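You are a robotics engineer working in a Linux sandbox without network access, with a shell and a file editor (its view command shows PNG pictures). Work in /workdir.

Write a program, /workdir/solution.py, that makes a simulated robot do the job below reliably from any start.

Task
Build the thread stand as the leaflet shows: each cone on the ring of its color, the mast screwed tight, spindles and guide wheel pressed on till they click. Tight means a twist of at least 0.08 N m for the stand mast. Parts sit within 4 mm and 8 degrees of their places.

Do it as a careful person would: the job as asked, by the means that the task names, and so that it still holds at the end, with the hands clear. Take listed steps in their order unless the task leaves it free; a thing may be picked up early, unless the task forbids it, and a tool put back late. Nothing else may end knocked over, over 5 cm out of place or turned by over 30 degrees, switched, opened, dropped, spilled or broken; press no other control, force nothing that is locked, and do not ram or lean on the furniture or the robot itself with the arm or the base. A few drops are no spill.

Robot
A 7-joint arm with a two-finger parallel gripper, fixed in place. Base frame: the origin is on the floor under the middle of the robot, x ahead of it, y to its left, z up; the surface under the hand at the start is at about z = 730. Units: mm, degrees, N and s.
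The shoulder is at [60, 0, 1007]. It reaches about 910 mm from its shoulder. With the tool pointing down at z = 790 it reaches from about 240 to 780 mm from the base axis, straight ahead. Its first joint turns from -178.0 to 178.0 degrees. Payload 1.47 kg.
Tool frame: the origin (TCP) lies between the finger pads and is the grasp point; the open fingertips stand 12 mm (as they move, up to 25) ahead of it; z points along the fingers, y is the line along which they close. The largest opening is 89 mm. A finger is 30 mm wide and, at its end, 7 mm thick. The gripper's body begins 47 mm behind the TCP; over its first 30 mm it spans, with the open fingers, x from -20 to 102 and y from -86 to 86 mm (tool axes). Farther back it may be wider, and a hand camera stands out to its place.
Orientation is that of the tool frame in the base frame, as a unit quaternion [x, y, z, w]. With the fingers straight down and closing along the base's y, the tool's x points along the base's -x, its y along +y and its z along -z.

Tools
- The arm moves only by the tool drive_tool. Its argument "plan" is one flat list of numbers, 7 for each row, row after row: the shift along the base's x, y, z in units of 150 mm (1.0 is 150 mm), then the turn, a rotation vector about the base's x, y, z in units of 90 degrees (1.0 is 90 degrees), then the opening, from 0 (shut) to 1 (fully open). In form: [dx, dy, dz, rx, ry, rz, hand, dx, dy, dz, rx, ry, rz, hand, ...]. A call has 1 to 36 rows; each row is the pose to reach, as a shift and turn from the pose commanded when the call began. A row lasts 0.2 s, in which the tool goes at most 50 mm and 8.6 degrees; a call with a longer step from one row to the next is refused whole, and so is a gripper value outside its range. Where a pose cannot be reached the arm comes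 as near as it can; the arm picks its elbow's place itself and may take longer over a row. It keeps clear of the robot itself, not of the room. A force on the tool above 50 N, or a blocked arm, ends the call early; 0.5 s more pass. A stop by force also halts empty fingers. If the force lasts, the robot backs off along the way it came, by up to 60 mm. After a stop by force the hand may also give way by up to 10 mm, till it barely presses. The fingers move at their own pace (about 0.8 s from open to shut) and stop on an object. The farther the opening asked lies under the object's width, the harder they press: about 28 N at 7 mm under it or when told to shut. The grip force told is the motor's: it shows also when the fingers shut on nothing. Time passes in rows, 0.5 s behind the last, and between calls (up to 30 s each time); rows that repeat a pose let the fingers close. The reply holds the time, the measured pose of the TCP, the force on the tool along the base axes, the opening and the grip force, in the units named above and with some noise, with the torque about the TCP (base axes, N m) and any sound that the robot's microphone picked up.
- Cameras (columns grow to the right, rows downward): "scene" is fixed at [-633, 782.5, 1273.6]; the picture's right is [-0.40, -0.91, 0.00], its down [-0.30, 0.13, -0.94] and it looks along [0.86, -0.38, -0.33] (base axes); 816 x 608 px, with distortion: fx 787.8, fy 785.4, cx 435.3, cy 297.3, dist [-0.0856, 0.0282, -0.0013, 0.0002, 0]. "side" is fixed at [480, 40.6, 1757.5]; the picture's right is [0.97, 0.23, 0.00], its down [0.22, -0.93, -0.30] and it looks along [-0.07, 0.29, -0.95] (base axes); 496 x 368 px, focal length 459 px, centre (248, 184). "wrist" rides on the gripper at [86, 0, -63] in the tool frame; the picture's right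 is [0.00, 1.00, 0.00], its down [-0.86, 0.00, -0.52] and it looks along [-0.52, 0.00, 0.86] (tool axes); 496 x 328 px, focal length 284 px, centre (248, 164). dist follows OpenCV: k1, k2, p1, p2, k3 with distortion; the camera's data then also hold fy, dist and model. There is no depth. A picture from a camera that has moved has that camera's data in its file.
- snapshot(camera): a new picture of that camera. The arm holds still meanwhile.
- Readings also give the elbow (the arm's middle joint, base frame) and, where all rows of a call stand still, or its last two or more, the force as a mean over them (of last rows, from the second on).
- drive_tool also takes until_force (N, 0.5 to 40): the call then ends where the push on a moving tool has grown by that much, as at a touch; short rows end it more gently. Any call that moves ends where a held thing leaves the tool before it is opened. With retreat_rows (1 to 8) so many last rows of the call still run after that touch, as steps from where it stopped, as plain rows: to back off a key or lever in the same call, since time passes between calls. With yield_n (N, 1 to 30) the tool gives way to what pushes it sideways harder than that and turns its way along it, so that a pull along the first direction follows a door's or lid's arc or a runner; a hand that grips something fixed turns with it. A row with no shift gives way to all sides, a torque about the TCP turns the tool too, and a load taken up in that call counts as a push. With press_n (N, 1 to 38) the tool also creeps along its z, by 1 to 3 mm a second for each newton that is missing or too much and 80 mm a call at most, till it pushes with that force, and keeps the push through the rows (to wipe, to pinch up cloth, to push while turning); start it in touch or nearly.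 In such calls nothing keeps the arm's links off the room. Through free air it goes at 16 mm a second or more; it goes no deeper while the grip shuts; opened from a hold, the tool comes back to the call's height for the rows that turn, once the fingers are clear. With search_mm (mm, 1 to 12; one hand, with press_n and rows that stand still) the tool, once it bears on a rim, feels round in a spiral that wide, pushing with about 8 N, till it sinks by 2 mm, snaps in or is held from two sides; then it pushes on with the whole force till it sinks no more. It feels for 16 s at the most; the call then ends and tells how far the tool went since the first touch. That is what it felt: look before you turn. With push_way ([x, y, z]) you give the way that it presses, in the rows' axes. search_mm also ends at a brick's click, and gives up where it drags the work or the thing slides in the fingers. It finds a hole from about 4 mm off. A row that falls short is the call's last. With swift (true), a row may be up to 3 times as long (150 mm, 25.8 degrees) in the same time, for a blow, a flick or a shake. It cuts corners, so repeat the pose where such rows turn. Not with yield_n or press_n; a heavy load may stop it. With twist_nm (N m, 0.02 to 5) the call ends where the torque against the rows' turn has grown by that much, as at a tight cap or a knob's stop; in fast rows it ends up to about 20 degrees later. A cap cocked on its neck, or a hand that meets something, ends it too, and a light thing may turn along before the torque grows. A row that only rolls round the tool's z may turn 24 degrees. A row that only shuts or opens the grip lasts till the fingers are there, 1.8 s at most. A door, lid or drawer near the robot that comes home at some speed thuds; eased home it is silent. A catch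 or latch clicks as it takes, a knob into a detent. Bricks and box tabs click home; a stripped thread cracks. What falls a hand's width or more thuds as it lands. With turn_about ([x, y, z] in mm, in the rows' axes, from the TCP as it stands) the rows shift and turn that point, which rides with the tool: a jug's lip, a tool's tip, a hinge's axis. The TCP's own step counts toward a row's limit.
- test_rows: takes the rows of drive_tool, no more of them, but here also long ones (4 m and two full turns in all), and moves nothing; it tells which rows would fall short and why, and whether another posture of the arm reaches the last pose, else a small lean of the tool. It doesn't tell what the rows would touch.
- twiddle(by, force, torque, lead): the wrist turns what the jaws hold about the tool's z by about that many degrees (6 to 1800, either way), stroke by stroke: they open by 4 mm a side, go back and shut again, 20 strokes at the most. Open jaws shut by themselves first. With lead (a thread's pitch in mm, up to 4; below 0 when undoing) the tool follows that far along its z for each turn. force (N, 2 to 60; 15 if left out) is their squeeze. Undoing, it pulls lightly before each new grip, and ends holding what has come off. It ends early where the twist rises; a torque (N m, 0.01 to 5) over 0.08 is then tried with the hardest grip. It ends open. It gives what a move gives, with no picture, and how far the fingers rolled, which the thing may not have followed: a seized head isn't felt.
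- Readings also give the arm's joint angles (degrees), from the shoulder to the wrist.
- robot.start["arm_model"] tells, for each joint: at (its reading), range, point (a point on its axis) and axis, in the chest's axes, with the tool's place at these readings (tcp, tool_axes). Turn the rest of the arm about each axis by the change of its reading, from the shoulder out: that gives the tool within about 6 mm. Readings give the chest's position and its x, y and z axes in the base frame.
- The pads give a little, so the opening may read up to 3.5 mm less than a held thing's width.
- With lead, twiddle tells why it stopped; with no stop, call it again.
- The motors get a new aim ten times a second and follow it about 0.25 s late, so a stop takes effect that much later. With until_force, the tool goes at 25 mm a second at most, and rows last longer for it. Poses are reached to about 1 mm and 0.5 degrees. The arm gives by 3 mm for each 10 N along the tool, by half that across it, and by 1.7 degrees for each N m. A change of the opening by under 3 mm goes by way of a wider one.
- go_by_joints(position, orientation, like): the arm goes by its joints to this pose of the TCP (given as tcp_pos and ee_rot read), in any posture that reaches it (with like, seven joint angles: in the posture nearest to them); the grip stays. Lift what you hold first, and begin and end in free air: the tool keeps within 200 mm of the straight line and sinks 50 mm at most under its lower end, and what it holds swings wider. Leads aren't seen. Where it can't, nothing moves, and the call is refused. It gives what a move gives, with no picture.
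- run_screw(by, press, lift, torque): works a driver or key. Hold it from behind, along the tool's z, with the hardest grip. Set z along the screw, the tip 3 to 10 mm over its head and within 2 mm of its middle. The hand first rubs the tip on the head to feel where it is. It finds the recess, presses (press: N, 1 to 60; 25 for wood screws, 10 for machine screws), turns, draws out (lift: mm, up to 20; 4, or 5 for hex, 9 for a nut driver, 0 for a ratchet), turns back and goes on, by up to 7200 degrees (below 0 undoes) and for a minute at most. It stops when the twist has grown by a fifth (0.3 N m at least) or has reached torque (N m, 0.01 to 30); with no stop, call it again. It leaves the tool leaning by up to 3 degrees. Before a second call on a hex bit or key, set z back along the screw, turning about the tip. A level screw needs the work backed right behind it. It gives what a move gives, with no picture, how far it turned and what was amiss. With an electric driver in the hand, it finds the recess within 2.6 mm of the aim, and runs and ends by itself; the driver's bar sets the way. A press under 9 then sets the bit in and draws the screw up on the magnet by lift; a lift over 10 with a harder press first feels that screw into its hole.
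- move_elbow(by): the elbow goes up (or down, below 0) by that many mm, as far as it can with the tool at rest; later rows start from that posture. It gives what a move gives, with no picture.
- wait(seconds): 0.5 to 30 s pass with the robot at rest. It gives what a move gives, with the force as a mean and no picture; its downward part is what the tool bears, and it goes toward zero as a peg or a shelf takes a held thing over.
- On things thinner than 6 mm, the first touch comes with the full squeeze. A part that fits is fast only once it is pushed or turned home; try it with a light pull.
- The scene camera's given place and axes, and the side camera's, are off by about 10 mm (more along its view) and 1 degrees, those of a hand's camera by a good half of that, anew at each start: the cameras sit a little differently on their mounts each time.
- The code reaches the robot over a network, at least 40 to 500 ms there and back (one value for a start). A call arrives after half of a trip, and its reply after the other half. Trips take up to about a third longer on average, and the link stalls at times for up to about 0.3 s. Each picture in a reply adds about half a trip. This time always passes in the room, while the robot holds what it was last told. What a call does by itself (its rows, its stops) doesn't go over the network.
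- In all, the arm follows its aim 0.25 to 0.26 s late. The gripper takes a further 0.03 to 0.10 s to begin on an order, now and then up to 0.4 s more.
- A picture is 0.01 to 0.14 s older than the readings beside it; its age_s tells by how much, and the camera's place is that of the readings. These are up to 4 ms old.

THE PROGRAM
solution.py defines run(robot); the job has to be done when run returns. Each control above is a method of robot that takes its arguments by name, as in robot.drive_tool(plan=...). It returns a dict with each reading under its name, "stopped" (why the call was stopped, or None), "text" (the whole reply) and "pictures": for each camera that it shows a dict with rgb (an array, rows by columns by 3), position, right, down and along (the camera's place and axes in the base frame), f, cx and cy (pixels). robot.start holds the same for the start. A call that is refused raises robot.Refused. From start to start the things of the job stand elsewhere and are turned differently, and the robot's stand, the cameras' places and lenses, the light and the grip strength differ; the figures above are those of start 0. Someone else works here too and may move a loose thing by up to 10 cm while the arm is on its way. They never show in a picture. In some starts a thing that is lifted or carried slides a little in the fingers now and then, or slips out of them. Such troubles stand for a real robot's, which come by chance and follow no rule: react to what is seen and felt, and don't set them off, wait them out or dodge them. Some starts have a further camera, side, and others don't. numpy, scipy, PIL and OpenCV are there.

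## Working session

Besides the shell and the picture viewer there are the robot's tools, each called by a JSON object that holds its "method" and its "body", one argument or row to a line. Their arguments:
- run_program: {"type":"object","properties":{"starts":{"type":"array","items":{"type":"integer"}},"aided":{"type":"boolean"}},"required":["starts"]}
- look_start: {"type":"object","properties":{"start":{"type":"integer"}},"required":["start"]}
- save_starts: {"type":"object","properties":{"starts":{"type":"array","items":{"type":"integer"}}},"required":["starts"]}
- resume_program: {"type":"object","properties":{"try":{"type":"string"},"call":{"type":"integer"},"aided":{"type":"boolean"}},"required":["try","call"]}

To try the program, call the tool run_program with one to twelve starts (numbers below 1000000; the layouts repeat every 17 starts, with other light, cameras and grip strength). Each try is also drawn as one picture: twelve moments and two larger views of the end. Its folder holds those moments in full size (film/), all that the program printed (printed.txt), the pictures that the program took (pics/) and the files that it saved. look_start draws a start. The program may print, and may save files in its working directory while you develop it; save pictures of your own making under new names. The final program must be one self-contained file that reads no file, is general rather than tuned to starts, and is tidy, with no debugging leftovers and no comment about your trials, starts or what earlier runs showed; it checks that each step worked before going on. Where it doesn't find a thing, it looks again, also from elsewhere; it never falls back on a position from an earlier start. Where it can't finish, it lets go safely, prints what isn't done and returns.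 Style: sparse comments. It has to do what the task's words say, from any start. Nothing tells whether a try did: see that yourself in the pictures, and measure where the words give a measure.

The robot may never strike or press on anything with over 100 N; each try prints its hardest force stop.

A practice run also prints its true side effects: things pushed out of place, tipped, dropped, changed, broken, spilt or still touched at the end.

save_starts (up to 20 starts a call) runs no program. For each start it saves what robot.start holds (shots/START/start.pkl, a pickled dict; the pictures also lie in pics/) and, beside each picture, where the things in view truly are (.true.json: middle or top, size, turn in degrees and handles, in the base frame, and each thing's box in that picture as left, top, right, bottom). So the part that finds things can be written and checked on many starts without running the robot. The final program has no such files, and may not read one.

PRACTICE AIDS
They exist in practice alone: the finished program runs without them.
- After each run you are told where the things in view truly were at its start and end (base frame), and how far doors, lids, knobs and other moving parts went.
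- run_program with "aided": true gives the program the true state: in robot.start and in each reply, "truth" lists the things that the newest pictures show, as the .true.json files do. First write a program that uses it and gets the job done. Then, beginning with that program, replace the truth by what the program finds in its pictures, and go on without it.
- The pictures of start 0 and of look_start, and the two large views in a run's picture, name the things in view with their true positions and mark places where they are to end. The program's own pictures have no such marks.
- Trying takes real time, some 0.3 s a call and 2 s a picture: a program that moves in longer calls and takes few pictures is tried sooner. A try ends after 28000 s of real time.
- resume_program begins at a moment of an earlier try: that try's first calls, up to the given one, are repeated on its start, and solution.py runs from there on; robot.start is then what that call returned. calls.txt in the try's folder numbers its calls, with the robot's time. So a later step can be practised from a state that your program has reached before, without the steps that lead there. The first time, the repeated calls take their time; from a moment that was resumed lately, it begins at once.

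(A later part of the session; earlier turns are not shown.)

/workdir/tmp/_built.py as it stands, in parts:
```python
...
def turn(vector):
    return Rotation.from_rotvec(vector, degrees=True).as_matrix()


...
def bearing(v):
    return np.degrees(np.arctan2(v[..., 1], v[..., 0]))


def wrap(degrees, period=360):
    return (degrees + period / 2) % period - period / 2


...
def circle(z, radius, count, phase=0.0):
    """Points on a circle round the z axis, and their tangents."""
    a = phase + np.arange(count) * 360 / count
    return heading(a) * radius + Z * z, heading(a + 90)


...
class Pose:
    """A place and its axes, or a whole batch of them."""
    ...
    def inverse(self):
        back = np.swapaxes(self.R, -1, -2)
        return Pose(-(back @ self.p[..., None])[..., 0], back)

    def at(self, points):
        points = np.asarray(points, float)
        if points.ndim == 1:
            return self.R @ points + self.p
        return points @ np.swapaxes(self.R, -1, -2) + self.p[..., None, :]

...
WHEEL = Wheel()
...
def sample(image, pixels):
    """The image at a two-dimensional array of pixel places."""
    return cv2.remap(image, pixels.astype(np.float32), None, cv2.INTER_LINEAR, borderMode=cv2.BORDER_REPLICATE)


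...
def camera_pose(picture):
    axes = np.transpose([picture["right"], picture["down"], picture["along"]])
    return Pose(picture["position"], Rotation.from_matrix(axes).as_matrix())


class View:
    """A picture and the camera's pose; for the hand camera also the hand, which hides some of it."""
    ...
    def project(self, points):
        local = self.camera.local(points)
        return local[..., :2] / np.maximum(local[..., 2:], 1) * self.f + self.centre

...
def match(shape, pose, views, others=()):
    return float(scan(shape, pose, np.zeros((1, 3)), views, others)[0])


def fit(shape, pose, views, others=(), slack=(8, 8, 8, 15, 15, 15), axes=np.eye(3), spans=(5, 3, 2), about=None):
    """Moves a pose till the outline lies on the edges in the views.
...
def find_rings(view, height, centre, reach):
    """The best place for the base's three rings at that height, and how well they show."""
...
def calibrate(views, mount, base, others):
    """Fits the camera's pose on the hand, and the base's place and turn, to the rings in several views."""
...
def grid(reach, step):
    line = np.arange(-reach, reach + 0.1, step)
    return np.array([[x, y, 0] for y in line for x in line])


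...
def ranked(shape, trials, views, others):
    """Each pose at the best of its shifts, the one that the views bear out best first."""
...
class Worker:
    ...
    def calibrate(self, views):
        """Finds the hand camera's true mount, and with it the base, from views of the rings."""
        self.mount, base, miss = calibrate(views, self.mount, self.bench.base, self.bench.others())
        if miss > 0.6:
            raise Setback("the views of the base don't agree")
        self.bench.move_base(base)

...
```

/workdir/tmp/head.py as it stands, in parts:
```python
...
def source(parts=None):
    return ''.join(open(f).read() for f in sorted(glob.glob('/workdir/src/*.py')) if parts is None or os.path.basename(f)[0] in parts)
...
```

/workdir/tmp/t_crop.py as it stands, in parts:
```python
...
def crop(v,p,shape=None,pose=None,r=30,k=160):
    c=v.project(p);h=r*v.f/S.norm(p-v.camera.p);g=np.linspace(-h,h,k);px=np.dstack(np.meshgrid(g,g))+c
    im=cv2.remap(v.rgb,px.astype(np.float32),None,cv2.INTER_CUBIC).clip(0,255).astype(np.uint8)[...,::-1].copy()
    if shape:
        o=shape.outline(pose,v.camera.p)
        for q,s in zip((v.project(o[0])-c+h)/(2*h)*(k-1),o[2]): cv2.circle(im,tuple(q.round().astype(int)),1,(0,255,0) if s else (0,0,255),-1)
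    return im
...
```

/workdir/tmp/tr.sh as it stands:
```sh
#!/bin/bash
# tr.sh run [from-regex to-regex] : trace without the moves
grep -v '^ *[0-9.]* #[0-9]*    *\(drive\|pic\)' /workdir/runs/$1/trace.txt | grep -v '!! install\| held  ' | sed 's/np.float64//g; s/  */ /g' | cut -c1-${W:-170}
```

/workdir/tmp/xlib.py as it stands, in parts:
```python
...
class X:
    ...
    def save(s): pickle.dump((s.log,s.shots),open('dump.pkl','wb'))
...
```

{"method": "run_program", "body": {
  "starts": [1031,1100,1072,1052]
}}

```text
start 1031: the program ran to its end; ended at 793 s after 401 calls; force stops 0; side effects: none; picture: runs/038_start1031/film.png
truly, at the start (base frame, mm): felt pad middle [182.0, 515.0, 746.0], turned -105.0 degrees; cone holder middle [363.0, 305.0, 761.0], turned 136.0 degrees; gold thread cone middle [405.0, 475.0, 783.0], turned 124.0 degrees; cone retainer middle [472.0, 160.0, 744.0], turned 121.0 degrees; felt pad middle [313.0, 416.0, 746.0], turned -41.0 degrees; cone holder middle [365.0, 235.0, 743.0], turned -11.0 degrees; green thread cone middle [388.0, 720.0, 772.0], turned 92.0 degrees; cone retainer middle [446.0, 231.0, 748.0], turned 33.0 degrees; felt pad middle [270.0, 330.0, 735.0], turned -41.0 degrees; cone holder middle [195.0, 402.0, 750.0], turned 73.0 degrees; blue thread cone middle [397.0, 579.0, 783.0], turned -45.0 degrees; cone retainer middle [546.0, 105.0, 748.0], turned -56.0 degrees; cone spindle middle [607.0, 253.0, 810.0], turned -45.0 degrees; cone spindle middle [573.0, 219.0, 810.0], turned -45.0 degrees; cone spindle middle [539.0, 185.0, 810.0], turned -45.0 degrees; stand mast middle [668.0, 315.0, 836.0], turned -45.0 degrees
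truly, at the end (base frame, mm): felt pad middle [555.0, 412.0, 766.0], turned -165.0 degrees; cone holder middle [527.0, 315.0, 791.0], turned 138.0 degrees; gold thread cone middle [457.0, 387.0, 813.0], turned 139.0 degrees; cone retainer middle [457.0, 387.0, 863.0], turned -81.0 degrees; felt pad middle [528.0, 315.0, 766.0], turned -85.0 degrees; cone holder middle [456.0, 386.0, 791.0], turned 0.0 degrees; green thread cone middle [527.0, 316.0, 813.0], turned 45.0 degrees; cone retainer middle [528.0, 315.0, 863.0], turned 50.0 degrees; felt pad middle [457.0, 387.0, 766.0], turned -40.0 degrees; cone holder middle [554.0, 412.0, 791.0], turned -3.0 degrees; blue thread cone middle [555.0, 412.0, 813.0], turned -80.0 degrees; cone retainer middle [554.0, 412.0, 863.0], turned 19.0 degrees; cone spindle middle [528.0, 315.0, 815.0], turned -17.0 degrees; cone spindle middle [457.0, 386.0, 815.0], turned 0.0 degrees; cone spindle middle [554.0, 412.0, 815.0], turned -69.0 degrees; stand mast middle [513.0, 371.0, 861.0], turned 1.0 degrees
Trying again: the gold cone isn't where it was.

start 1100: the program ran to its end; ended at 925 s after 464 calls; force stops 0; side effects: none; picture: runs/038_start1100/film.png
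truly, at the start (base frame, mm): felt pad middle [202.0, 576.0, 746.0], turned -45.0 degrees; cone holder middle [389.0, 534.0, 761.0], turned -133.0 degrees; gold thread cone middle [286.0, 236.0, 772.0], turned -89.0 degrees; cone retainer middle [464.0, 97.0, 744.0], turned -26.0 degrees; felt pad middle [402.0, 725.0, 735.0], turned 43.0 degrees; cone holder middle [392.0, 663.0, 743.0], turned -32.0 degrees; green thread cone middle [265.0, 640.0, 783.0], turned -45.0 degrees; cone retainer middle [417.0, 117.0, 737.0], turned 117.0 degrees; felt pad middle [358.0, 156.0, 735.0], turned 137.0 degrees; cone holder middle [263.0, 503.0, 761.0], turned -62.0 degrees; blue thread cone middle [78.0, 456.0, 772.0], turned 110.0 degrees; cone retainer middle [737.0, 257.0, 748.0], turned 13.0 degrees; cone spindle middle [536.0, 253.0, 810.0], turned -45.0 degrees; cone spindle middle [502.0, 219.0, 810.0], turned -45.0 degrees; cone spindle middle [468.0, 185.0, 810.0], turned -45.0 degrees; stand mast middle [598.0, 315.0, 836.0], turned -45.0 degrees
truly, at the end (base frame, mm): felt pad middle [483.0, 413.0, 766.0], turned -103.0 degrees; cone holder middle [458.0, 316.0, 791.0], turned 174.0 degrees; gold thread cone middle [387.0, 388.0, 813.0], turned -114.0 degrees; cone retainer middle [386.0, 387.0, 863.0], turned 158.0 degrees; felt pad middle [387.0, 387.0, 766.0], turned -36.0 degrees; cone holder middle [386.0, 386.0, 791.0], turned -63.0 degrees; green thread cone middle [459.0, 317.0, 813.0], turned -6.0 degrees; cone retainer middle [456.0, 315.0, 863.0], turned 132.0 degrees; felt pad middle [457.0, 315.0, 766.0], turned -176.0 degrees; cone holder middle [483.0, 412.0, 791.0], turned -53.0 degrees; blue thread cone middle [483.0, 412.0, 813.0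], turned 52.0 degrees; cone retainer middle [483.0, 412.0, 863.0], turned 44.0 degrees; cone spindle middle [483.0, 412.0, 815.0], turned -65.0 degrees; cone spindle middle [386.0, 386.0, 815.0], turned 9.0 degrees; cone spindle middle [457.0, 315.0, 815.0], turned -3.0 degrees; stand mast middle [442.0, 371.0, 861.0], turned -6.0 degrees
Trying again: the cone holder isn't where it was.
Trying again: the cone holder slipped out of the fingers.
Trying again: the fingers didn't get hold of the retainer.

start 1072: the program ran to its end; ended at 803 s after 397 calls; force stops 0; side effects: none; picture: runs/038_start1072/film.png
truly, at the start (base frame, mm): felt pad middle [434.0, 266.0, 746.0], turned -3.0 degrees; cone holder middle [318.0, -11.0, 750.0], turned -85.0 degrees; gold thread cone middle [584.0, 172.0, 783.0], turned -52.0 degrees; cone retainer middle [463.0, -299.0, 748.0], turned -155.0 degrees; felt pad middle [338.0, 207.0, 742.0], turned -69.0 degrees; cone holder middle [470.0, 192.0, 761.0], turned 135.0 degrees; green thread cone middle [642.0, 270.0, 783.0], turned 146.0 degrees; cone retainer middle [318.0, -71.0, 737.0], turned 180.0 degrees; felt pad middle [500.0, 97.0, 746.0], turned -90.0 degrees; cone holder middle [389.0, -9.0, 761.0], turned -155.0 degrees; blue thread cone middle [384.0, 114.0, 783.0], turned 57.0 degrees; cone retainer middle [547.0, -197.0, 748.0], turned -180.0 degrees; cone spindle middle [508.0, -200.0, 810.0], turned -90.0 degrees; cone spindle middle [460.0, -200.0, 810.0], turned -90.0 degrees; cone spindle middle [412.0, -200.0, 810.0], turned -90.0 degrees; stand mast middle [595.0, -200.0, 836.0], turned -90.0 degrees
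truly, at the end (base frame, mm): felt pad middle [583.0, -50.0, 766.0], turned -35.0 degrees; cone holder middle [496.0, 0.0, 791.0], turned -81.0 degrees; gold thread cone middle [496.0, -1.0, 813.0], turned -69.0 degrees; cone retainer middle [496.0, -100.0, 863.0], turned -156.0 degrees; felt pad middle [496.0, 0.0, 766.0], turned -172.0 degrees; cone holder middle [583.0, -50.0, 791.0], turned 119.0 degrees; green thread cone middle [496.0, -101.0, 813.0], turned 145.0 degrees; cone retainer middle [583.0, -49.0, 863.0], turned 149.0 degrees; felt pad middle [497.0, -100.0, 766.0], turned -96.0 degrees; cone holder middle [497.0, -100.0, 791.0], turned 174.0 degrees; blue thread cone middle [583.0, -51.0, 813.0], turned 54.0 degrees; cone retainer middle [496.0, 0.0, 863.0], turned -105.0 degrees; cone spindle middle [583.0, -50.0, 815.0], turned -60.0 degrees; cone spindle middle [496.0, 0.0, 815.0], turned -90.0 degrees; cone spindle middle [496.0, -100.0, 815.0], turned -79.0 degrees; stand mast middle [525.0, -50.0, 861.0], turned -84.0 degrees
Trying again: the fingers didn't get hold of the felt pad.

start 1052: the program ran to its end; ended at 705 s after 352 calls; force stops 0; side effects: none; picture: runs/038_start1052/film.png
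truly, at the start (base frame, mm): felt pad middle [118.0, 574.0, 746.0], turned 80.0 degrees; cone holder middle [206.0, 414.0, 750.0], turned -107.0 degrees; gold thread cone middle [318.0, 650.0, 783.0], turned 95.0 degrees; cone retainer middle [653.0, 179.0, 737.0], turned 96.0 degrees; felt pad middle [226.0, 623.0, 746.0], turned -45.0 degrees; cone holder middle [256.0, 438.0, 761.0], turned 111.0 degrees; green thread cone middle [230.0, 746.0, 783.0], turned -45.0 degrees; cone retainer middle [679.0, 398.0, 744.0], turned 176.0 degrees; felt pad middle [148.0, 485.0, 744.0], turned 28.0 degrees; cone holder middle [298.0, 300.0, 750.0], turned -180.0 degrees; blue thread cone middle [317.0, 796.0, 777.0], turned 107.0 degrees; cone retainer middle [602.0, 152.0, 744.0], turned 39.0 degrees; cone spindle middle [501.0, 359.0, 810.0], turned -45.0 degrees; cone spindle middle [467.0, 325.0, 810.0], turned -45.0 degrees; cone spindle middle [433.0, 291.0, 810.0], turned -45.0 degrees; stand mast middle [562.0, 421.0, 836.0], turned -45.0 degrees
truly, at the end (base frame, mm): felt pad middle [422.0, 421.0, 766.0], turned 66.0 degrees; cone holder middle [351.0, 492.0, 791.0], turned -112.0 degrees; gold thread cone middle [351.0, 492.0, 813.0], turned 70.0 degrees; cone retainer middle [448.0, 519.0, 863.0], turned 111.0 degrees; felt pad middle [447.0, 518.0, 766.0], turned -106.0 degrees; cone holder middle [422.0, 421.0, 791.0], turned 98.0 degrees; green thread cone middle [422.0, 421.0, 813.0], turned -126.0 degrees; cone retainer middle [351.0, 493.0, 863.0], turned 94.0 degrees; felt pad middle [350.0, 493.0, 766.0], turned 20.0 degrees; cone holder middle [447.0, 518.0, 791.0], turned -178.0 degrees; blue thread cone middle [446.0, 519.0, 813.0],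 turned 16.0 degrees; cone retainer middle [422.0, 421.0, 863.0], turned 37.0 degrees; cone spindle middle [422.0, 421.0, 815.0], turned -18.0 degrees; cone spindle middle [351.0, 492.0, 815.0], turned 3.0 degrees; cone spindle middle [448.0, 518.0, 815.0], turned -41.0 degrees; stand mast middle [407.0, 477.0, 861.0], turned -13.0 degrees
```

```bash
cd /workdir && md5sum solution.py && cat > tmp/ends.py <<'EOF'
import sys,glob,numpy as np
from PIL import Image,ImageDraw
fs=[f for a in sys.argv[1:] for f in sorted(glob.glob(f'/workdir/runs/{a}*/film.png'))]
ims=[]
for f in fs:
    im=Image.open(f).convert('RGB');w,h=im.size
    im=im.crop((40,h-400,w,h));ImageDraw.Draw(im).text((14,4),f.split('/')[-2],fill=(255,0,0));ims.append(np.array(im))
Image.fromarray(np.vstack(ims)).save('/workdir/tmp/o.jpg',quality=92)
EOF
python3 tmp/ends.py 038_
```

```text
09f73adf9ae0346fc314f6670939aafe  solution.py
```

View /workdir/tmp/o.jpg

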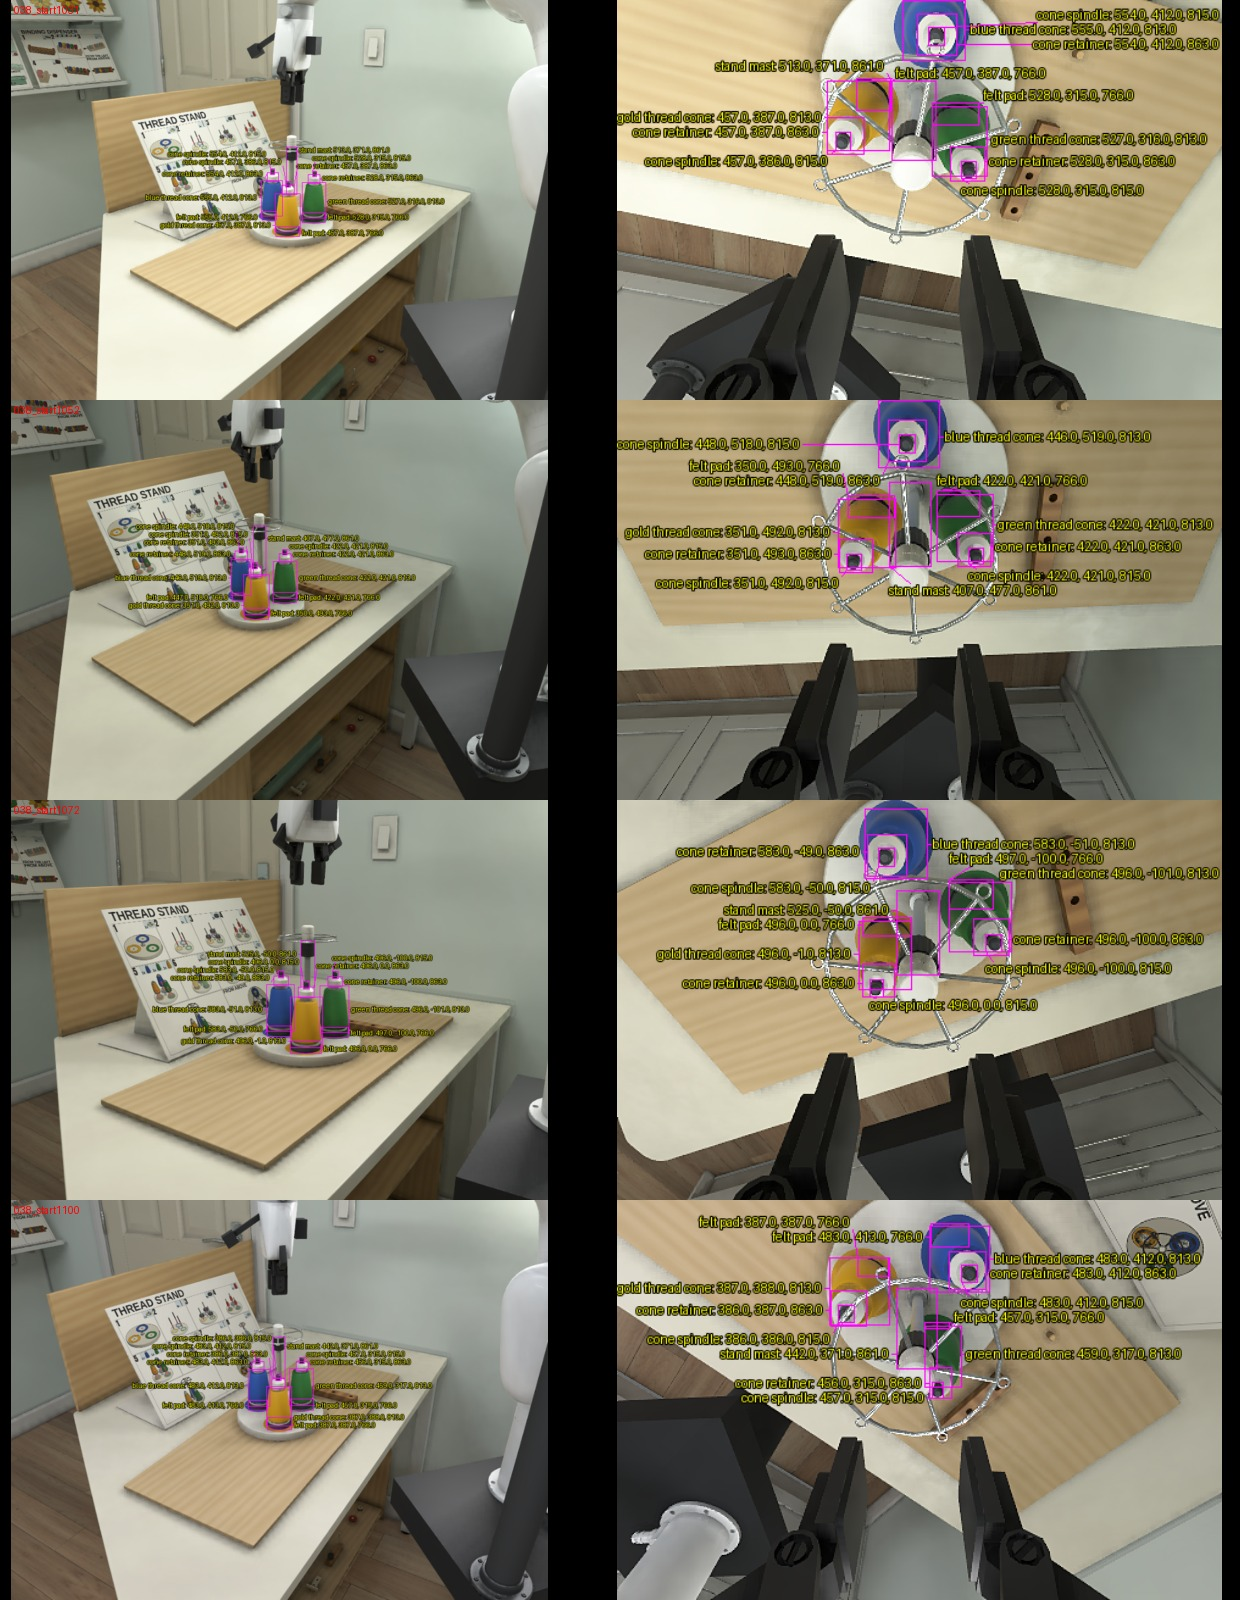

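```bash
cd /workdir && export OMP_NUM_THREADS=1 OPENBLAS_NUM_THREADS=1 && cat > tmp/wheel.py <<'EOF'
# wheel.py RUNPREFIX... : wheel's pose in a clean run, from its last wrist picture
import sys,json,glob;sys.path.insert(0,'/workdir/tmp');import head
exec(head.source())
from PIL import Image
M=Pose([86,0,-63],Rotation.from_matrix(np.transpose([[0,1,0],[-.857,0,-.515],[-.515,0,.857]])).as_matrix())
def load(f,white=1.0,gap=0,mount=M):
    d=json.load(open(f[:-4]+'.json'));d['rgb']=np.array(Image.open(f).convert('RGB'))
    hand=camera_pose(d)@M.inverse()
    return View(d,hand@mount,white,hand,gap)
for run in [r for a in sys.argv[1:] for r in sorted(glob.glob(f'/workdir/runs/{a}*'))]:
    fs=sorted(glob.glob(run+'/pics/*_wrist.png'),key=lambda f:int(f.split('/')[-1].split('_')[0]))
    v=load(fs[2]);s,base=find_rings(v,761,np.array([450,250]),450)
    w=np.median(sample(v.rgb,v.project(base.at(circle(0,70,3,60)[0]))[None])[0],axis=0);w/=w.mean()
    views=[load(f,w) for f in fs[1:16]]
    mount,base,miss=calibrate(views,M,base,[])
    mount,base,miss=calibrate(views,mount,base,[])
    last=load(fs[-1],w,35,mount)
    tr=[(base@Pose(Z*181.7,turn(Z*a)),np.vstack([grid(3,1.5)+Z*z for z in (-4,0,4,8)])) for a in range(0,60,4)]
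    p=fit(WHEEL,ranked(WHEEL,tr,[last],())[0],[last])
    rel=base.inverse()@p
    print(run.split('/')[-1],'miss %.2f score %.2f'%(miss,match(WHEEL,p,[last])),'middle',p.at(WHEEL.middle).round(1),'tilt %.1f'%p.tilt,'spoke off ring %.1f'%wrap(bearing(rel.R[:,0]),60))
EOF
python3 tmp/wheel.py 037_start1124 038_
```

```text
037_start1124 miss 0.13 score 0.53 middle [513.8 441.9 954.9] tilt 0.6 spoke off ring 0.9
038_start1031 miss 0.14 score 0.52 middle [513.1 372.8 956.2] tilt 1.3 spoke off ring 1.4
038_start1052 miss 0.19 score 0.48 middle [406.8 476.3 955.2] tilt 1.3 spoke off ring -0.7
038_start1072 miss 0.09 score 0.48 middle [524.6 -50.8 955.7] tilt 0.6 spoke off ring 1.3
038_start1100 miss 0.12 score 0.51 middle [442.9 370.7 954.8] tilt 0.4 spoke off ring 0.6
```

{"method": "run_program", "body": {
  "starts": [2040,2041,2042,2043,2044,2045,2046,2047,2048,2049,2050,2051]
}}

```text
start 2040: the program ran to its end; ended at 1046 s after 441 calls; force stops 0; side effects: none; picture: runs/039_start2040/film.png
truly, at the start (base frame, mm): felt pad middle [314.0, 284.0, 735.0], turned 116.0 degrees; cone holder middle [279.0, 369.0, 761.0], turned -6.0 degrees; gold thread cone middle [166.0, 427.0, 772.0], turned -89.0 degrees; cone retainer middle [426.0, 179.0, 737.0], turned -23.0 degrees; felt pad middle [332.0, 517.0, 746.0], turned -45.0 degrees; cone holder middle [209.0, 528.0, 761.0], turned 125.0 degrees; green thread cone middle [369.0, 638.0, 783.0], turned -98.0 degrees; cone retainer middle [809.0, 239.0, 748.0], turned -158.0 degrees; felt pad middle [391.0, 457.0, 746.0], turned -45.0 degrees; cone holder middle [342.0, 384.0, 761.0], turned 52.0 degrees; blue thread cone middle [465.0, 559.0, 783.0], turned 155.0 degrees; cone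 retainer middle [578.0, 155.0, 748.0], turned -43.0 degrees; cone spindle middle [607.0, 253.0, 810.0], turned -45.0 degrees; cone spindle middle [573.0, 219.0, 810.0], turned -45.0 degrees; cone spindle middle [539.0, 185.0, 810.0], turned -45.0 degrees; stand mast middle [668.0, 315.0, 836.0], turned -45.0 degrees
truly, at the end (base frame, mm): felt pad middle [554.0, 413.0, 766.0], turned 173.0 degrees; cone holder middle [457.0, 387.0, 791.0], turned 23.0 degrees; gold thread cone middle [457.0, 386.0, 813.0], turned -165.0 degrees; cone retainer middle [554.0, 412.0, 863.0], turned -81.0 degrees; felt pad middle [528.0, 315.0, 766.0], turned -90.0 degrees; green thread cone middle [529.0, 315.0, 813.0], turned -83.0 degrees; cone retainer middle [457.0, 386.0, 863.0], turned -99.0 degrees; felt pad middle [457.0, 386.0, 766.0], turned -90.0 degrees; cone holder middle [528.0, 316.0, 791.0], turned 9.0 degrees; blue thread cone middle [555.0, 411.0, 813.0], turned 141.0 degrees; cone retainer middle [528.0, 315.0, 863.0], turned -11.0 degrees; cone spindle middle [554.0, 412.0, 815.0], turned -16.0 degrees; cone spindle middle [528.0, 315.0, 815.0], turned -17.0 degrees; cone spindle middle [457.0, 386.0, 815.0], turned -61.0 degrees; stand mast middle [513.0, 371.0, 861.0], turned -65.0 degrees; thread guide wheel middle [513.0, 371.0, 956.0], turned -75.0 degrees
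Trying again: the fingers didn't get hold of the cone holder.
Trying again: the retainer slipped out of the fingers.
Trying again: the mast slipped out of the fingers.

start 2041: the simulator could not run this start; take another

start 2042: the program ran to its end; ended at 1071 s after 438 calls; force stops 0; side effects: none; picture: runs/039_start2042/film.png
truly, at the start (base frame, mm): felt pad middle [386.0, 771.0, 742.0], turned 110.0 degrees; cone holder middle [390.0, 548.0, 761.0], turned -154.0 degrees; gold thread cone middle [458.0, 589.0, 783.0], turned -45.0 degrees; cone retainer middle [544.0, 175.0, 748.0], turned -87.0 degrees; felt pad middle [212.0, 577.0, 746.0], turned -76.0 degrees; cone holder middle [357.0, 387.0, 761.0], turned -103.0 degrees; green thread cone middle [306.0, 541.0, 783.0], turned 128.0 degrees; cone retainer middle [494.0, 209.0, 744.0], turned 27.0 degrees; felt pad middle [248.0, 443.0, 742.0], turned 158.0 degrees; cone holder middle [440.0, 237.0, 750.0], turned 95.0 degrees; blue thread cone middle [397.0, 650.0, 783.0], turned -45.0 degrees; cone retainer middle [619.0, 195.0, 748.0], turned 90.0 degrees; cone spindle middle [607.0, 324.0, 810.0], turned -45.0 degrees; cone spindle middle [573.0, 290.0, 810.0], turned -45.0 degrees; cone spindle middle [539.0, 256.0, 810.0], turned -45.0 degrees; stand mast middle [668.0, 385.0, 836.0], turned -45.0 degrees
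truly, at the end (base frame, mm): felt pad middle [528.0, 386.0, 766.0], turned -160.0 degrees; cone holder middle [528.0, 386.0, 791.0], turned -156.0 degrees; gold thread cone middle [457.0, 456.0, 813.0], turned -75.0 degrees; cone retainer middle [528.0, 386.0, 863.0], turned -41.0 degrees; felt pad middle [554.0, 483.0, 766.0], turned -92.0 degrees; cone holder middle [554.0, 482.0, 791.0], turned -82.0 degrees; green thread cone middle [528.0, 385.0, 813.0], turned 128.0 degrees; cone retainer middle [457.0, 456.0, 863.0], turned -166.0 degrees; felt pad middle [457.0, 456.0, 766.0], turned 113.0 degrees; cone holder middle [457.0, 457.0, 791.0], turned 142.0 degrees; blue thread cone middle [555.0, 482.0, 813.0], turned -74.0 degrees; cone retainer middle [554.0, 482.0, 863.0], turned 151.0 degrees; cone spindle middle [554.0, 483.0, 815.0], turned -68.0 degrees; cone spindle middle [528.0, 386.0, 815.0], turned -28.0 degrees; cone spindle middle [457.0, 457.0, 815.0], turned 0.0 degrees; stand mast middle [513.0, 442.0, 861.0], turned -14.0 degrees
Trying again: the fingers didn't get hold of the felt pad.

start 2043: the program ran to its end; ended at 955 s after 398 calls; force stops 0; side effects: none; picture: runs/039_start2043/film.png
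truly, at the start (base frame, mm): felt pad middle [306.0, 319.0, 742.0], turned 4.0 degrees; cone holder middle [219.0, 608.0, 761.0], turned 9.0 degrees; gold thread cone middle [165.0, 556.0, 783.0], turned 133.0 degrees; cone retainer middle [620.0, 299.0, 748.0], turned 137.0 degrees; felt pad middle [296.0, 552.0, 746.0], turned -45.0 degrees; cone holder middle [176.0, 480.0, 761.0], turned -119.0 degrees; green thread cone middle [269.0, 666.0, 783.0], turned 129.0 degrees; cone retainer middle [378.0, 266.0, 748.0], turned -67.0 degrees; felt pad middle [356.0, 493.0, 746.0], turned -45.0 degrees; cone holder middle [273.0, 479.0, 761.0], turned 92.0 degrees; blue thread cone middle [441.0, 743.0, 753.0], turned -61.0 degrees; cone retainer middle [680.0, 367.0, 748.0], turned 133.0 degrees; cone spindle middle [571.0, 288.0, 810.0], turned -45.0 degrees; cone spindle middle [537.0, 254.0, 810.0], turned -45.0 degrees; cone spindle middle [504.0, 221.0, 810.0], turned -45.0 degrees; stand mast middle [633.0, 350.0, 836.0], turned -45.0 degrees
truly, at the end (base frame, mm): felt pad middle [422.0, 422.0, 766.0], turned 23.0 degrees; cone holder middle [422.0, 422.0, 791.0], turned -38.0 degrees; gold thread cone middle [421.0, 422.0, 813.0], turned 74.0 degrees; cone retainer middle [493.0, 351.0, 863.0], turned -178.0 degrees; felt pad middle [519.0, 447.0, 766.0], turned -90.0 degrees; cone holder middle [493.0, 351.0, 791.0], turned -118.0 degrees; green thread cone middle [492.0, 353.0, 813.0], turned 146.0 degrees; cone retainer middle [518.0, 447.0, 863.0], turned -128.0 degrees; felt pad middle [493.0, 350.0, 766.0], turned -90.0 degrees; cone holder middle [519.0, 447.0, 791.0], turned 46.0 degrees; blue thread cone middle [519.0, 447.0, 813.0],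 turned -47.0 degrees; cone retainer middle [422.0, 421.0, 863.0], turned 147.0 degrees; cone spindle middle [519.0, 448.0, 815.0], turned -37.0 degrees; cone spindle middle [422.0, 422.0, 815.0], turned -30.0 degrees; cone spindle middle [493.0, 351.0, 815.0], turned -30.0 degrees; stand mast middle [478.0, 407.0, 861.0], turned -64.0 degrees
Trying again: the blue cone slipped out of the fingers.

start 2044: the program ran to its end; ended at 1084 s after 427 calls; force stops 0; side effects: none; picture: runs/039_start2044/film.png
truly, at the start (base frame, mm): felt pad middle [488.0, 228.0, 746.0], turned 171.0 degrees; cone holder middle [697.0, 307.0, 743.0], turned -121.0 degrees; gold thread cone middle [358.0, -16.0, 783.0], turned 133.0 degrees; cone retainer middle [381.0, -259.0, 748.0], turned -161.0 degrees; felt pad middle [318.0, 216.0, 735.0], turned -92.0 degrees; cone holder middle [406.0, 322.0, 761.0], turned 150.0 degrees; green thread cone middle [523.0, 384.0, 783.0], turned -89.0 degrees; cone retainer middle [363.0, -214.0, 748.0], turned -91.0 degrees; felt pad middle [327.0, 352.0, 735.0], turned 70.0 degrees; cone holder middle [479.0, 303.0, 761.0], turned -68.0 degrees; blue thread cone middle [638.0, 374.0, 783.0], turned -138.0 degrees; cone retainer middle [535.0, -331.0, 737.0], turned -74.0 degrees; cone spindle middle [508.0, -100.0, 810.0], turned -90.0 degrees; cone spindle middle [460.0, -100.0, 810.0], turned -90.0 degrees; cone spindle middle [412.0, -100.0, 810.0], turned -90.0 degrees; stand mast middle [595.0, -100.0, 836.0], turned -90.0 degrees
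truly, at the end (base frame, mm): felt pad middle [496.0, 100.0, 766.0], turned 158.0 degrees; cone holder middle [497.0, 100.0, 791.0], turned -79.0 degrees; gold thread cone middle [496.0, 100.0, 813.0], turned 140.0 degrees; cone retainer middle [497.0, 100.0, 863.0], turned -68.0 degrees; felt pad middle [583.0, 49.0, 766.0], turned -92.0 degrees; cone holder middle [583.0, 51.0, 791.0], turned 161.0 degrees; green thread cone middle [497.0, -1.0, 813.0], turned -180.0 degrees; cone retainer middle [496.0, -1.0, 863.0], turned -76.0 degrees; felt pad middle [496.0, 0.0, 766.0], turned -6.0 degrees; cone holder middle [497.0, -1.0, 791.0], turned -158.0 degrees; blue thread cone middle [583.0, 49.0, 813.0], turned -140.0 degrees; cone retainer middle [583.0, 50.0, 863.0], turned 16.0 degrees; cone spindle middle [583.0, 50.0, 815.0], turned -75.0 degrees; cone spindle middle [496.0, 100.0, 815.0], turned -75.0 degrees; cone spindle middle [496.0, 0.0, 815.0], turned -67.0 degrees; stand mast middle [525.0, 50.0, 861.0], turned -56.0 degrees
Trying again: the fingers didn't get hold of the cone holder.

start 2045: the simulator could not run this start; take another

start 2046: the program ran to its end; ended at 983 s after 405 calls; force stops 0; side effects: none; picture: runs/039_start2046/film.png
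truly, at the start (base frame, mm): felt pad middle [281.0, 640.0, 746.0], turned -154.0 degrees; cone holder middle [224.0, 806.0, 750.0], turned -38.0 degrees; gold thread cone middle [186.0, 344.0, 777.0], turned -142.0 degrees; cone retainer middle [378.0, 233.0, 748.0], turned -125.0 degrees; felt pad middle [118.0, 619.0, 746.0], turned -35.0 degrees; cone holder middle [217.0, 586.0, 761.0], turned -111.0 degrees; green thread cone middle [209.0, 728.0, 783.0], turned 115.0 degrees; cone retainer middle [412.0, 171.0, 748.0], turned 133.0 degrees; felt pad middle [120.0, 465.0, 746.0], turned -45.0 degrees; cone holder middle [132.0, 753.0, 761.0], turned 103.0 degrees; blue thread cone middle [-25.0, 488.0, 753.0], turned -45.0 degrees; cone retainer middle [333.0, 190.0, 737.0], turned 161.0 degrees; cone spindle middle [430.0, 359.0, 810.0], turned -45.0 degrees; cone spindle middle [396.0, 325.0, 810.0], turned -45.0 degrees; cone spindle middle [362.0, 291.0, 810.0], turned -45.0 degrees; stand mast middle [492.0, 421.0, 836.0], turned -45.0 degrees
truly, at the end (base frame, mm): felt pad middle [280.0, 492.0, 766.0], turned -171.0 degrees; cone holder middle [280.0, 493.0, 791.0], turned -98.0 degrees; gold thread cone middle [281.0, 493.0, 813.0], turned -128.0 degrees; cone retainer middle [351.0, 421.0, 863.0], turned -110.0 degrees; felt pad middle [351.0, 421.0, 766.0], turned -67.0 degrees; cone holder middle [377.0, 518.0, 791.0], turned -112.0 degrees; green thread cone middle [352.0, 422.0, 813.0], turned 33.0 degrees; cone retainer middle [377.0, 518.0, 863.0], turned -154.0 degrees; felt pad middle [377.0, 519.0, 766.0], turned -45.0 degrees; cone holder middle [351.0, 421.0, 791.0], turned 14.0 degrees; blue thread cone middle [377.0, 519.0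, 813.0], turned 22.0 degrees; cone retainer middle [280.0, 492.0, 863.0], turned 159.0 degrees; cone spindle middle [351.0, 421.0, 815.0], turned -34.0 degrees; cone spindle middle [280.0, 492.0, 815.0], turned -30.0 degrees; cone spindle middle [377.0, 518.0, 815.0], turned 8.0 degrees; stand mast middle [336.0, 477.0, 861.0], turned -11.0 degrees

start 2047: the program ran to its end; ended at 869 s after 383 calls; force stops 0; side effects: none; picture: runs/039_start2047/film.png
truly, at the start (base frame, mm): felt pad middle [179.0, 636.0, 746.0], turned 143.0 degrees; cone holder middle [264.0, 517.0, 761.0], turned 137.0 degrees; gold thread cone middle [140.0, 385.0, 772.0], turned -95.0 degrees; cone retainer middle [542.0, 118.0, 748.0], turned -7.0 degrees; felt pad middle [62.0, 482.0, 741.0], turned 76.0 degrees; cone holder middle [217.0, 412.0, 761.0], turned -50.0 degrees; green thread cone middle [190.0, 283.0, 753.0], turned -38.0 degrees; cone retainer middle [459.0, 70.0, 737.0], turned -133.0 degrees; felt pad middle [301.0, 621.0, 746.0], turned 114.0 degrees; cone holder middle [295.0, 218.0, 750.0], turned -25.0 degrees; blue thread cone middle [229.0, 704.0, 783.0], turned 34.0 degrees; cone retainer middle [673.0, 171.0, 748.0], turned -58.0 degrees; cone spindle middle [501.0, 288.0, 810.0], turned -45.0 degrees; cone spindle middle [467.0, 254.0, 810.0], turned -45.0 degrees; cone spindle middle [433.0, 221.0, 810.0], turned -45.0 degrees; stand mast middle [562.0, 350.0, 836.0], turned -45.0 degrees
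truly, at the end (base frame, mm): felt pad middle [422.0, 351.0, 766.0], turned 67.0 degrees; cone holder middle [448.0, 447.0, 791.0], turned 109.0 degrees; gold thread cone middle [351.0, 421.0, 813.0], turned -109.0 degrees; cone retainer middle [448.0, 447.0, 863.0], turned 23.0 degrees; felt pad middle [351.0, 421.0, 766.0], turned 61.0 degrees; cone holder middle [351.0, 422.0, 791.0], turned -82.0 degrees; green thread cone middle [420.0, 353.0, 813.0], turned 174.0 degrees; cone retainer middle [422.0, 351.0, 863.0], turned -72.0 degrees; felt pad middle [447.0, 448.0, 766.0], turned 68.0 degrees; cone holder middle [422.0, 351.0, 791.0], turned -6.0 degrees; blue thread cone middle [449.0, 447.0, 813.0], turned -11.0 degrees; cone retainer middle [351.0, 421.0, 863.0], turned -42.0 degrees; cone spindle middle [448.0, 448.0, 815.0], turned -30.0 degrees; cone spindle middle [351.0, 422.0, 815.0], turned -45.0 degrees; cone spindle middle [422.0, 351.0, 815.0], turned -30.0 degrees; stand mast middle [407.0, 407.0, 861.0], turned -18.0 degrees

start 2048: the program ran to its end; ended at 1122 s after 434 calls; force stops 0; side effects: none; picture: runs/039_start2048/film.png
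truly, at the start (base frame, mm): felt pad middle [185.0, 385.0, 746.0], turned -70.0 degrees; cone holder middle [88.0, 543.0, 761.0], turned 41.0 degrees; gold thread cone middle [100.0, 432.0, 772.0], turned -64.0 degrees; cone retainer middle [489.0, 123.0, 748.0], turned -127.0 degrees; felt pad middle [162.0, 596.0, 746.0], turned -176.0 degrees; cone holder middle [228.0, 296.0, 750.0], turned 93.0 degrees; green thread cone middle [358.0, 760.0, 753.0], turned 122.0 degrees; cone retainer middle [438.0, 95.0, 737.0], turned -147.0 degrees; felt pad middle [262.0, 352.0, 746.0], turned -46.0 degrees; cone holder middle [278.0, 237.0, 743.0], turned 143.0 degrees; blue thread cone middle [277.0, 617.0, 783.0], turned -152.0 degrees; cone retainer middle [520.0, 43.0, 744.0], turned 55.0 degrees; cone spindle middle [501.0, 288.0, 810.0], turned -45.0 degrees; cone spindle middle [467.0, 254.0, 810.0], turned -45.0 degrees; cone spindle middle [433.0, 221.0, 810.0], turned -45.0 degrees; stand mast middle [562.0, 350.0, 836.0], turned -45.0 degrees
truly, at the end (base frame, mm): felt pad middle [351.0, 422.0, 766.0], turned -114.0 degrees; cone holder middle [448.0, 447.0, 791.0], turned 25.0 degrees; gold thread cone middle [351.0, 423.0, 813.0], turned -83.0 degrees; cone retainer middle [448.0, 448.0, 863.0], turned -37.0 degrees; felt pad middle [448.0, 447.0, 766.0], turned 96.0 degrees; cone holder middle [422.0, 351.0, 791.0], turned 67.0 degrees; green thread cone middle [421.0, 352.0, 813.0], turned 95.0 degrees; cone retainer middle [422.0, 351.0, 863.0], turned -117.0 degrees; felt pad middle [422.0, 351.0, 766.0], turned -46.0 degrees; blue thread cone middle [450.0, 448.0, 813.0], turned 147.0 degrees; cone retainer middle [351.0, 422.0, 863.0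], turned 142.0 degrees; cone spindle middle [448.0, 448.0, 815.0], turned 0.0 degrees; cone spindle middle [351.0, 422.0, 815.0], turned -63.0 degrees; cone spindle middle [422.0, 351.0, 815.0], turned 1.0 degrees; stand mast middle [407.0, 407.0, 861.0], turned -13.0 degrees; thread guide wheel middle [407.0, 407.0, 956.0], turned 45.0 degrees
Trying again: the green cone isn't where it was.

start 2049: the program ran to its end; ended at 856 s after 392 calls; force stops 0; side effects: none; picture: runs/039_start2049/film.png
truly, at the start (base frame, mm): felt pad middle [42.0, 491.0, 735.0], turned -64.0 degrees; cone holder middle [138.0, 456.0, 761.0], turned -61.0 degrees; gold thread cone middle [222.0, 816.0, 777.0], turned -88.0 degrees; cone retainer middle [525.0, 148.0, 744.0], turned 74.0 degrees; felt pad middle [199.0, 576.0, 746.0], turned 26.0 degrees; cone holder middle [284.0, 307.0, 761.0], turned -172.0 degrees; green thread cone middle [165.0, 737.0, 783.0], turned -45.0 degrees; cone retainer middle [460.0, 134.0, 748.0], turned -136.0 degrees; felt pad middle [8.0, 569.0, 746.0], turned -130.0 degrees; cone holder middle [190.0, 327.0, 750.0], turned -164.0 degrees; blue thread cone middle [49.0, 653.0, 783.0], turned -29.0 degrees; cone retainer middle [490.0, 228.0, 748.0], turned 47.0 degrees; cone spindle middle [430.0, 359.0, 810.0], turned -45.0 degrees; cone spindle middle [396.0, 325.0, 810.0], turned -45.0 degrees; cone spindle middle [362.0, 291.0, 810.0], turned -45.0 degrees; stand mast middle [491.0, 421.0, 836.0], turned -45.0 degrees
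truly, at the end (base frame, mm): felt pad middle [350.0, 421.0, 766.0], turned -157.0 degrees; cone holder middle [377.0, 518.0, 791.0], turned -91.0 degrees; gold thread cone middle [278.0, 491.0, 813.0], turned -103.0 degrees; cone retainer middle [280.0, 492.0, 863.0], turned 129.0 degrees; felt pad middle [377.0, 518.0, 766.0], turned 7.0 degrees; cone holder middle [351.0, 422.0, 791.0], turned -157.0 degrees; green thread cone middle [350.0, 421.0, 813.0], turned -30.0 degrees; cone retainer middle [351.0, 421.0, 863.0], turned -152.0 degrees; felt pad middle [280.0, 492.0, 766.0], turned 157.0 degrees; cone holder middle [280.0, 492.0, 791.0], turned 166.0 degrees; blue thread cone middle [376.0, 519.0, 813.0], turned -52.0 degrees; cone retainer middle [376.0, 518.0, 863.0], turned 77.0 degrees; cone spindle middle [377.0, 518.0, 815.0], turned -78.0 degrees; cone spindle middle [351.0, 421.0, 815.0], turned -64.0 degrees; cone spindle middle [280.0, 492.0, 815.0], turned -60.0 degrees; stand mast middle [336.0, 477.0, 861.0], turned -19.0 degrees

start 2050: the program ran to its end; ended at 839 s after 388 calls; force stops 0; side effects: none; picture: runs/039_start2050/film.png
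truly, at the start (base frame, mm): felt pad middle [230.0, 391.0, 742.0], turned 169.0 degrees; cone holder middle [149.0, 471.0, 750.0], turned 66.0 degrees; gold thread cone middle [408.0, 705.0, 777.0], turned 58.0 degrees; cone retainer middle [349.0, 328.0, 748.0], turned 57.0 degrees; felt pad middle [296.0, 552.0, 746.0], turned -45.0 degrees; cone holder middle [218.0, 567.0, 761.0], turned 132.0 degrees; green thread cone middle [306.0, 713.0, 783.0], turned -39.0 degrees; cone retainer middle [487.0, 118.0, 737.0], turned 62.0 degrees; felt pad middle [356.0, 493.0, 746.0], turned -45.0 degrees; cone holder middle [316.0, 286.0, 750.0], turned -1.0 degrees; blue thread cone middle [361.0, 614.0, 783.0], turned -45.0 degrees; cone retainer middle [406.0, 252.0, 748.0], turned 76.0 degrees; cone spindle middle [571.0, 288.0, 810.0], turned -45.0 degrees; cone spindle middle [537.0, 254.0, 810.0], turned -45.0 degrees; cone spindle middle [504.0, 221.0, 810.0], turned -45.0 degrees; stand mast middle [633.0, 350.0, 836.0], turned -45.0 degrees
truly, at the end (base frame, mm): felt pad middle [421.0, 422.0, 766.0], turned 172.0 degrees; cone holder middle [493.0, 351.0, 791.0], turned 95.0 degrees; gold thread cone middle [421.0, 422.0, 813.0], turned -2.0 degrees; cone retainer middle [493.0, 350.0, 863.0], turned -4.0 degrees; felt pad middle [492.0, 350.0, 766.0], turned -75.0 degrees; cone holder middle [518.0, 447.0, 791.0], turned 113.0 degrees; green thread cone middle [493.0, 350.0, 813.0], turned -39.0 degrees; cone retainer middle [519.0, 448.0, 863.0], turned 151.0 degrees; felt pad middle [519.0, 448.0, 766.0], turned -75.0 degrees; cone holder middle [422.0, 421.0, 791.0], turned -1.0 degrees; blue thread cone middle [519.0, 447.0, 813.0], turned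 -82.0 degrees; cone retainer middle [422.0, 421.0, 863.0], turned 105.0 degrees; cone spindle middle [519.0, 448.0, 815.0], turned -59.0 degrees; cone spindle middle [492.0, 350.0, 815.0], turned -65.0 degrees; cone spindle middle [421.0, 422.0, 815.0], turned -56.0 degrees; stand mast middle [477.0, 407.0, 861.0], turned -6.0 degrees
Trying again: the fingers didn't get hold of the guide wheel.

start 2051: the simulator could not run this start; take another
```

```bash
cd /workdir && export OMP_NUM_THREADS=1 OPENBLAS_NUM_THREADS=1; ls -d runs/039_*; for s in 2041 2045 2051; do ls runs/039_start$s 2>/dev/null | head; done; python3 tmp/wheel.py $(cd runs; for d in 039_*; do [ -f $d/film.png ] && echo $d; done); W=210 tmp/tr.sh 037_start1069 | grep -E "#(13[5-9]|14[0-9]|15[0-9]) " | cut -c1-210 | head -20; grep -E "#(13[89]|14[0-3]) " runs/037_start1069/trace.txt | cut -c1-230
```

```text
runs/039_start2040
runs/039_start2041
runs/039_start2042
runs/039_start2043
runs/039_start2044
runs/039_start2045
runs/039_start2046
runs/039_start2047
runs/039_start2048
runs/039_start2049
runs/039_start2050
runs/039_start2051
pics
printed.txt
solution.py
pics
printed.txt
solution.py
pics
printed.txt
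solution.py
039_start2040 miss 0.10 score 0.44 middle [513.4 370.8 955.3] tilt 0.2 spoke off ring -0.3
039_start2042 miss 0.10 score 0.50 middle [512.  441.  955.4] tilt 0.5 spoke off ring 0.8
039_start2043 miss 0.10 score 0.49 middle [477.  406.5 955.8] tilt 0.9 spoke off ring 0.5
039_start2044 miss 0.18 score 0.54 middle [525.6  49.2 955.4] tilt 0.4 spoke off ring 0.9
039_start2046 miss 0.14 score 0.56 middle [335.5 476.2 955.2] tilt 1.1 spoke off ring 0.7
039_start2047 miss 0.10 score 0.53 middle [406.6 405.6 955.4] tilt 0.7 spoke off ring 0.9
039_start2048 miss 0.08 score 0.56 middle [406.7 407.1 955.9] tilt 0.6 spoke off ring -0.1
039_start2049 miss 0.19 score 0.48 middle [335.9 476.7 955.4] tilt 0.3 spoke off ring 0.7
039_start2050 miss 0.10 score 0.61 middle [477.9 405.3 955.6] tilt 0.4 spoke off ring -0.6
 271.1 #137 inspected felt pad [149.5 485.9 738.7] tilt 19.3@-135 mid [148.3 484.7 743.4]
 282.4 #142 !! pick Setback the fingers didn't get hold of the felt pad
 282.4 #142 !! pick Setback the fingers didn't get hold of the felt pad
 284.5 #143 ==== install 5 felt pad
 284.5 #143 LOST felt pad [149.5 485.9 738.7] tilt 19.3@-135
 298.2 #152 identify ['felt pad'] {} True [('felt pad', '[126.6 447.2 730.0] tilt 0.0@80', 0.72)]
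 303.2 #155 inspected felt pad [126.5 447.3 730.0] tilt 0.0@-117 mid [126.5 447.3 735. ]
 276.0 #139    drive 4  follow<travel<pick<fetch [143.9, 479.9, 794.6] F [-0.3, -0.6, 0.3] gap 71.5 J3 11 J7 60  
 278.5 #140    drive 5 {'until_force': 5} follow<lower<pick<fetch [144.2, 480.1, 762.4] F [0.7, 0.7, -0.4] gap 71.5 J3 7 J7 68  
 280.5 #141    drive 2  set_opening<pick<fetch<install [144.2, 479.7, 761.9] F [-1.1, 1.1, 0.3] gap 0.0 J3 7 J7 68  
 282.4 #142    drive 2  set_opening<pick<fetch<install [144.4, 479.4, 762.3] F [0.1, -0.2, 0.1] gap 71.7 J3 7 J7 68  
 282.4 #142 !! pick Setback the fingers didn't get hold of the felt pad
 282.4 #142 !! pick Setback the fingers didn't get hold of the felt pad
 282.4 #142 !! install Setback the fingers didn't get hold of the felt pad
 284.5 #143    drive 6  follow<move<rise<persist [144.0, 479.4, 822.6] F [0.4, 0.6, -0.3] gap 71.7 J3 14 J7 54  
 284.5 #143 ==== install 5 felt pad
 284.5 #143 LOST felt pad [149.5 485.9 738.7] tilt 19.3@-135
```

```bash
cd /workdir && for s in 2041 2045 2051; do echo == $s; cat runs/039_start$s/printed.txt | tail -5; ls runs/039_start$s/pics/*.png | wc -l; ls -lt --time-style=full-iso runs/039_start$s/pics | sed -n 2,3p; done; ls -l --time-style=full-iso runs/039_*/film.png runs/039_start2040/solution.py; free -g; nproc; python3 - <<'EOF'
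import glob,numpy as np
from PIL import Image
rows=[]
for s in (2041,2045,2051):
    fs=sorted(glob.glob(f'/workdir/runs/039_start{s}/pics/*_wrist.png'),key=lambda f:int(f.split('/')[-1].split('_')[0]))[-3:]
    ims=[np.array(Image.open(f).convert('RGB')) for f in fs]
    while len(ims)<3: ims.append(np.zeros((328,496,3),np.uint8))
    rows.append(np.hstack(ims))
Image.fromarray(np.vstack(rows)).save('/workdir/tmp/o.jpg',quality=88)
EOF
```

```text
== 2041
26
-rw-r--r-- 1 agent agent    274 1970-01-01 00:00:00.000000000 +0000 000_scene.json
-rw-r--r-- 1 agent agent 613501 1970-01-01 00:00:00.000000000 +0000 000_scene.png
== 2045
26
-rw-r--r-- 1 agent agent    274 1970-01-01 00:00:00.000000000 +0000 000_scene.json
-rw-r--r-- 1 agent agent 604816 1970-01-01 00:00:00.000000000 +0000 000_scene.png
== 2051
24
-rw-r--r-- 1 agent agent    277 1970-01-01 00:00:00.000000000 +0000 000_scene.json
-rw-r--r-- 1 agent agent 586270 1970-01-01 00:00:00.000000000 +0000 000_scene.png
-rw-r--r-- 1 agent agent 1343836 1970-01-01 00:00:00.000000000 +0000 runs/039_start2040/film.png
-rw-r--r-- 1 agent agent  101202 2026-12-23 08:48:22.374710956 +0000 runs/039_start2040/solution.py
-rw-r--r-- 1 agent agent 1451916 1970-01-01 00:00:00.000000000 +0000 runs/039_start2042/film.png
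-rw-r--r-- 1 agent agent 1355297 1970-01-01 00:00:00.000000000 +0000 runs/039_start2043/film.png
-rw-r--r-- 1 agent agent 1373355 1970-01-01 00:00:00.000000000 +0000 runs/039_start2044/film.png
-rw-r--r-- 1 agent agent 1386410 1970-01-01 00:00:00.000000000 +0000 runs/039_start2046/film.png
-rw-r--r-- 1 agent agent 1396328 1970-01-01 00:00:00.000000000 +0000 runs/039_start2047/film.png
-rw-r--r-- 1 agent agent 1427429 1970-01-01 00:00:00.000000000 +0000 runs/039_start2048/film.png
-rw-r--r-- 1 agent agent 1396685 1970-01-01 00:00:00.000000000 +0000 runs/039_start2049/film.png
-rw-r--r-- 1 agent agent 1426006 1970-01-01 00:00:00.000000000 +0000 runs/039_start2050/film.png
               total        used        free      shared  buff/cache   available
Mem:               3           0           3           0           0           3
Swap:              0           0           0
2
```

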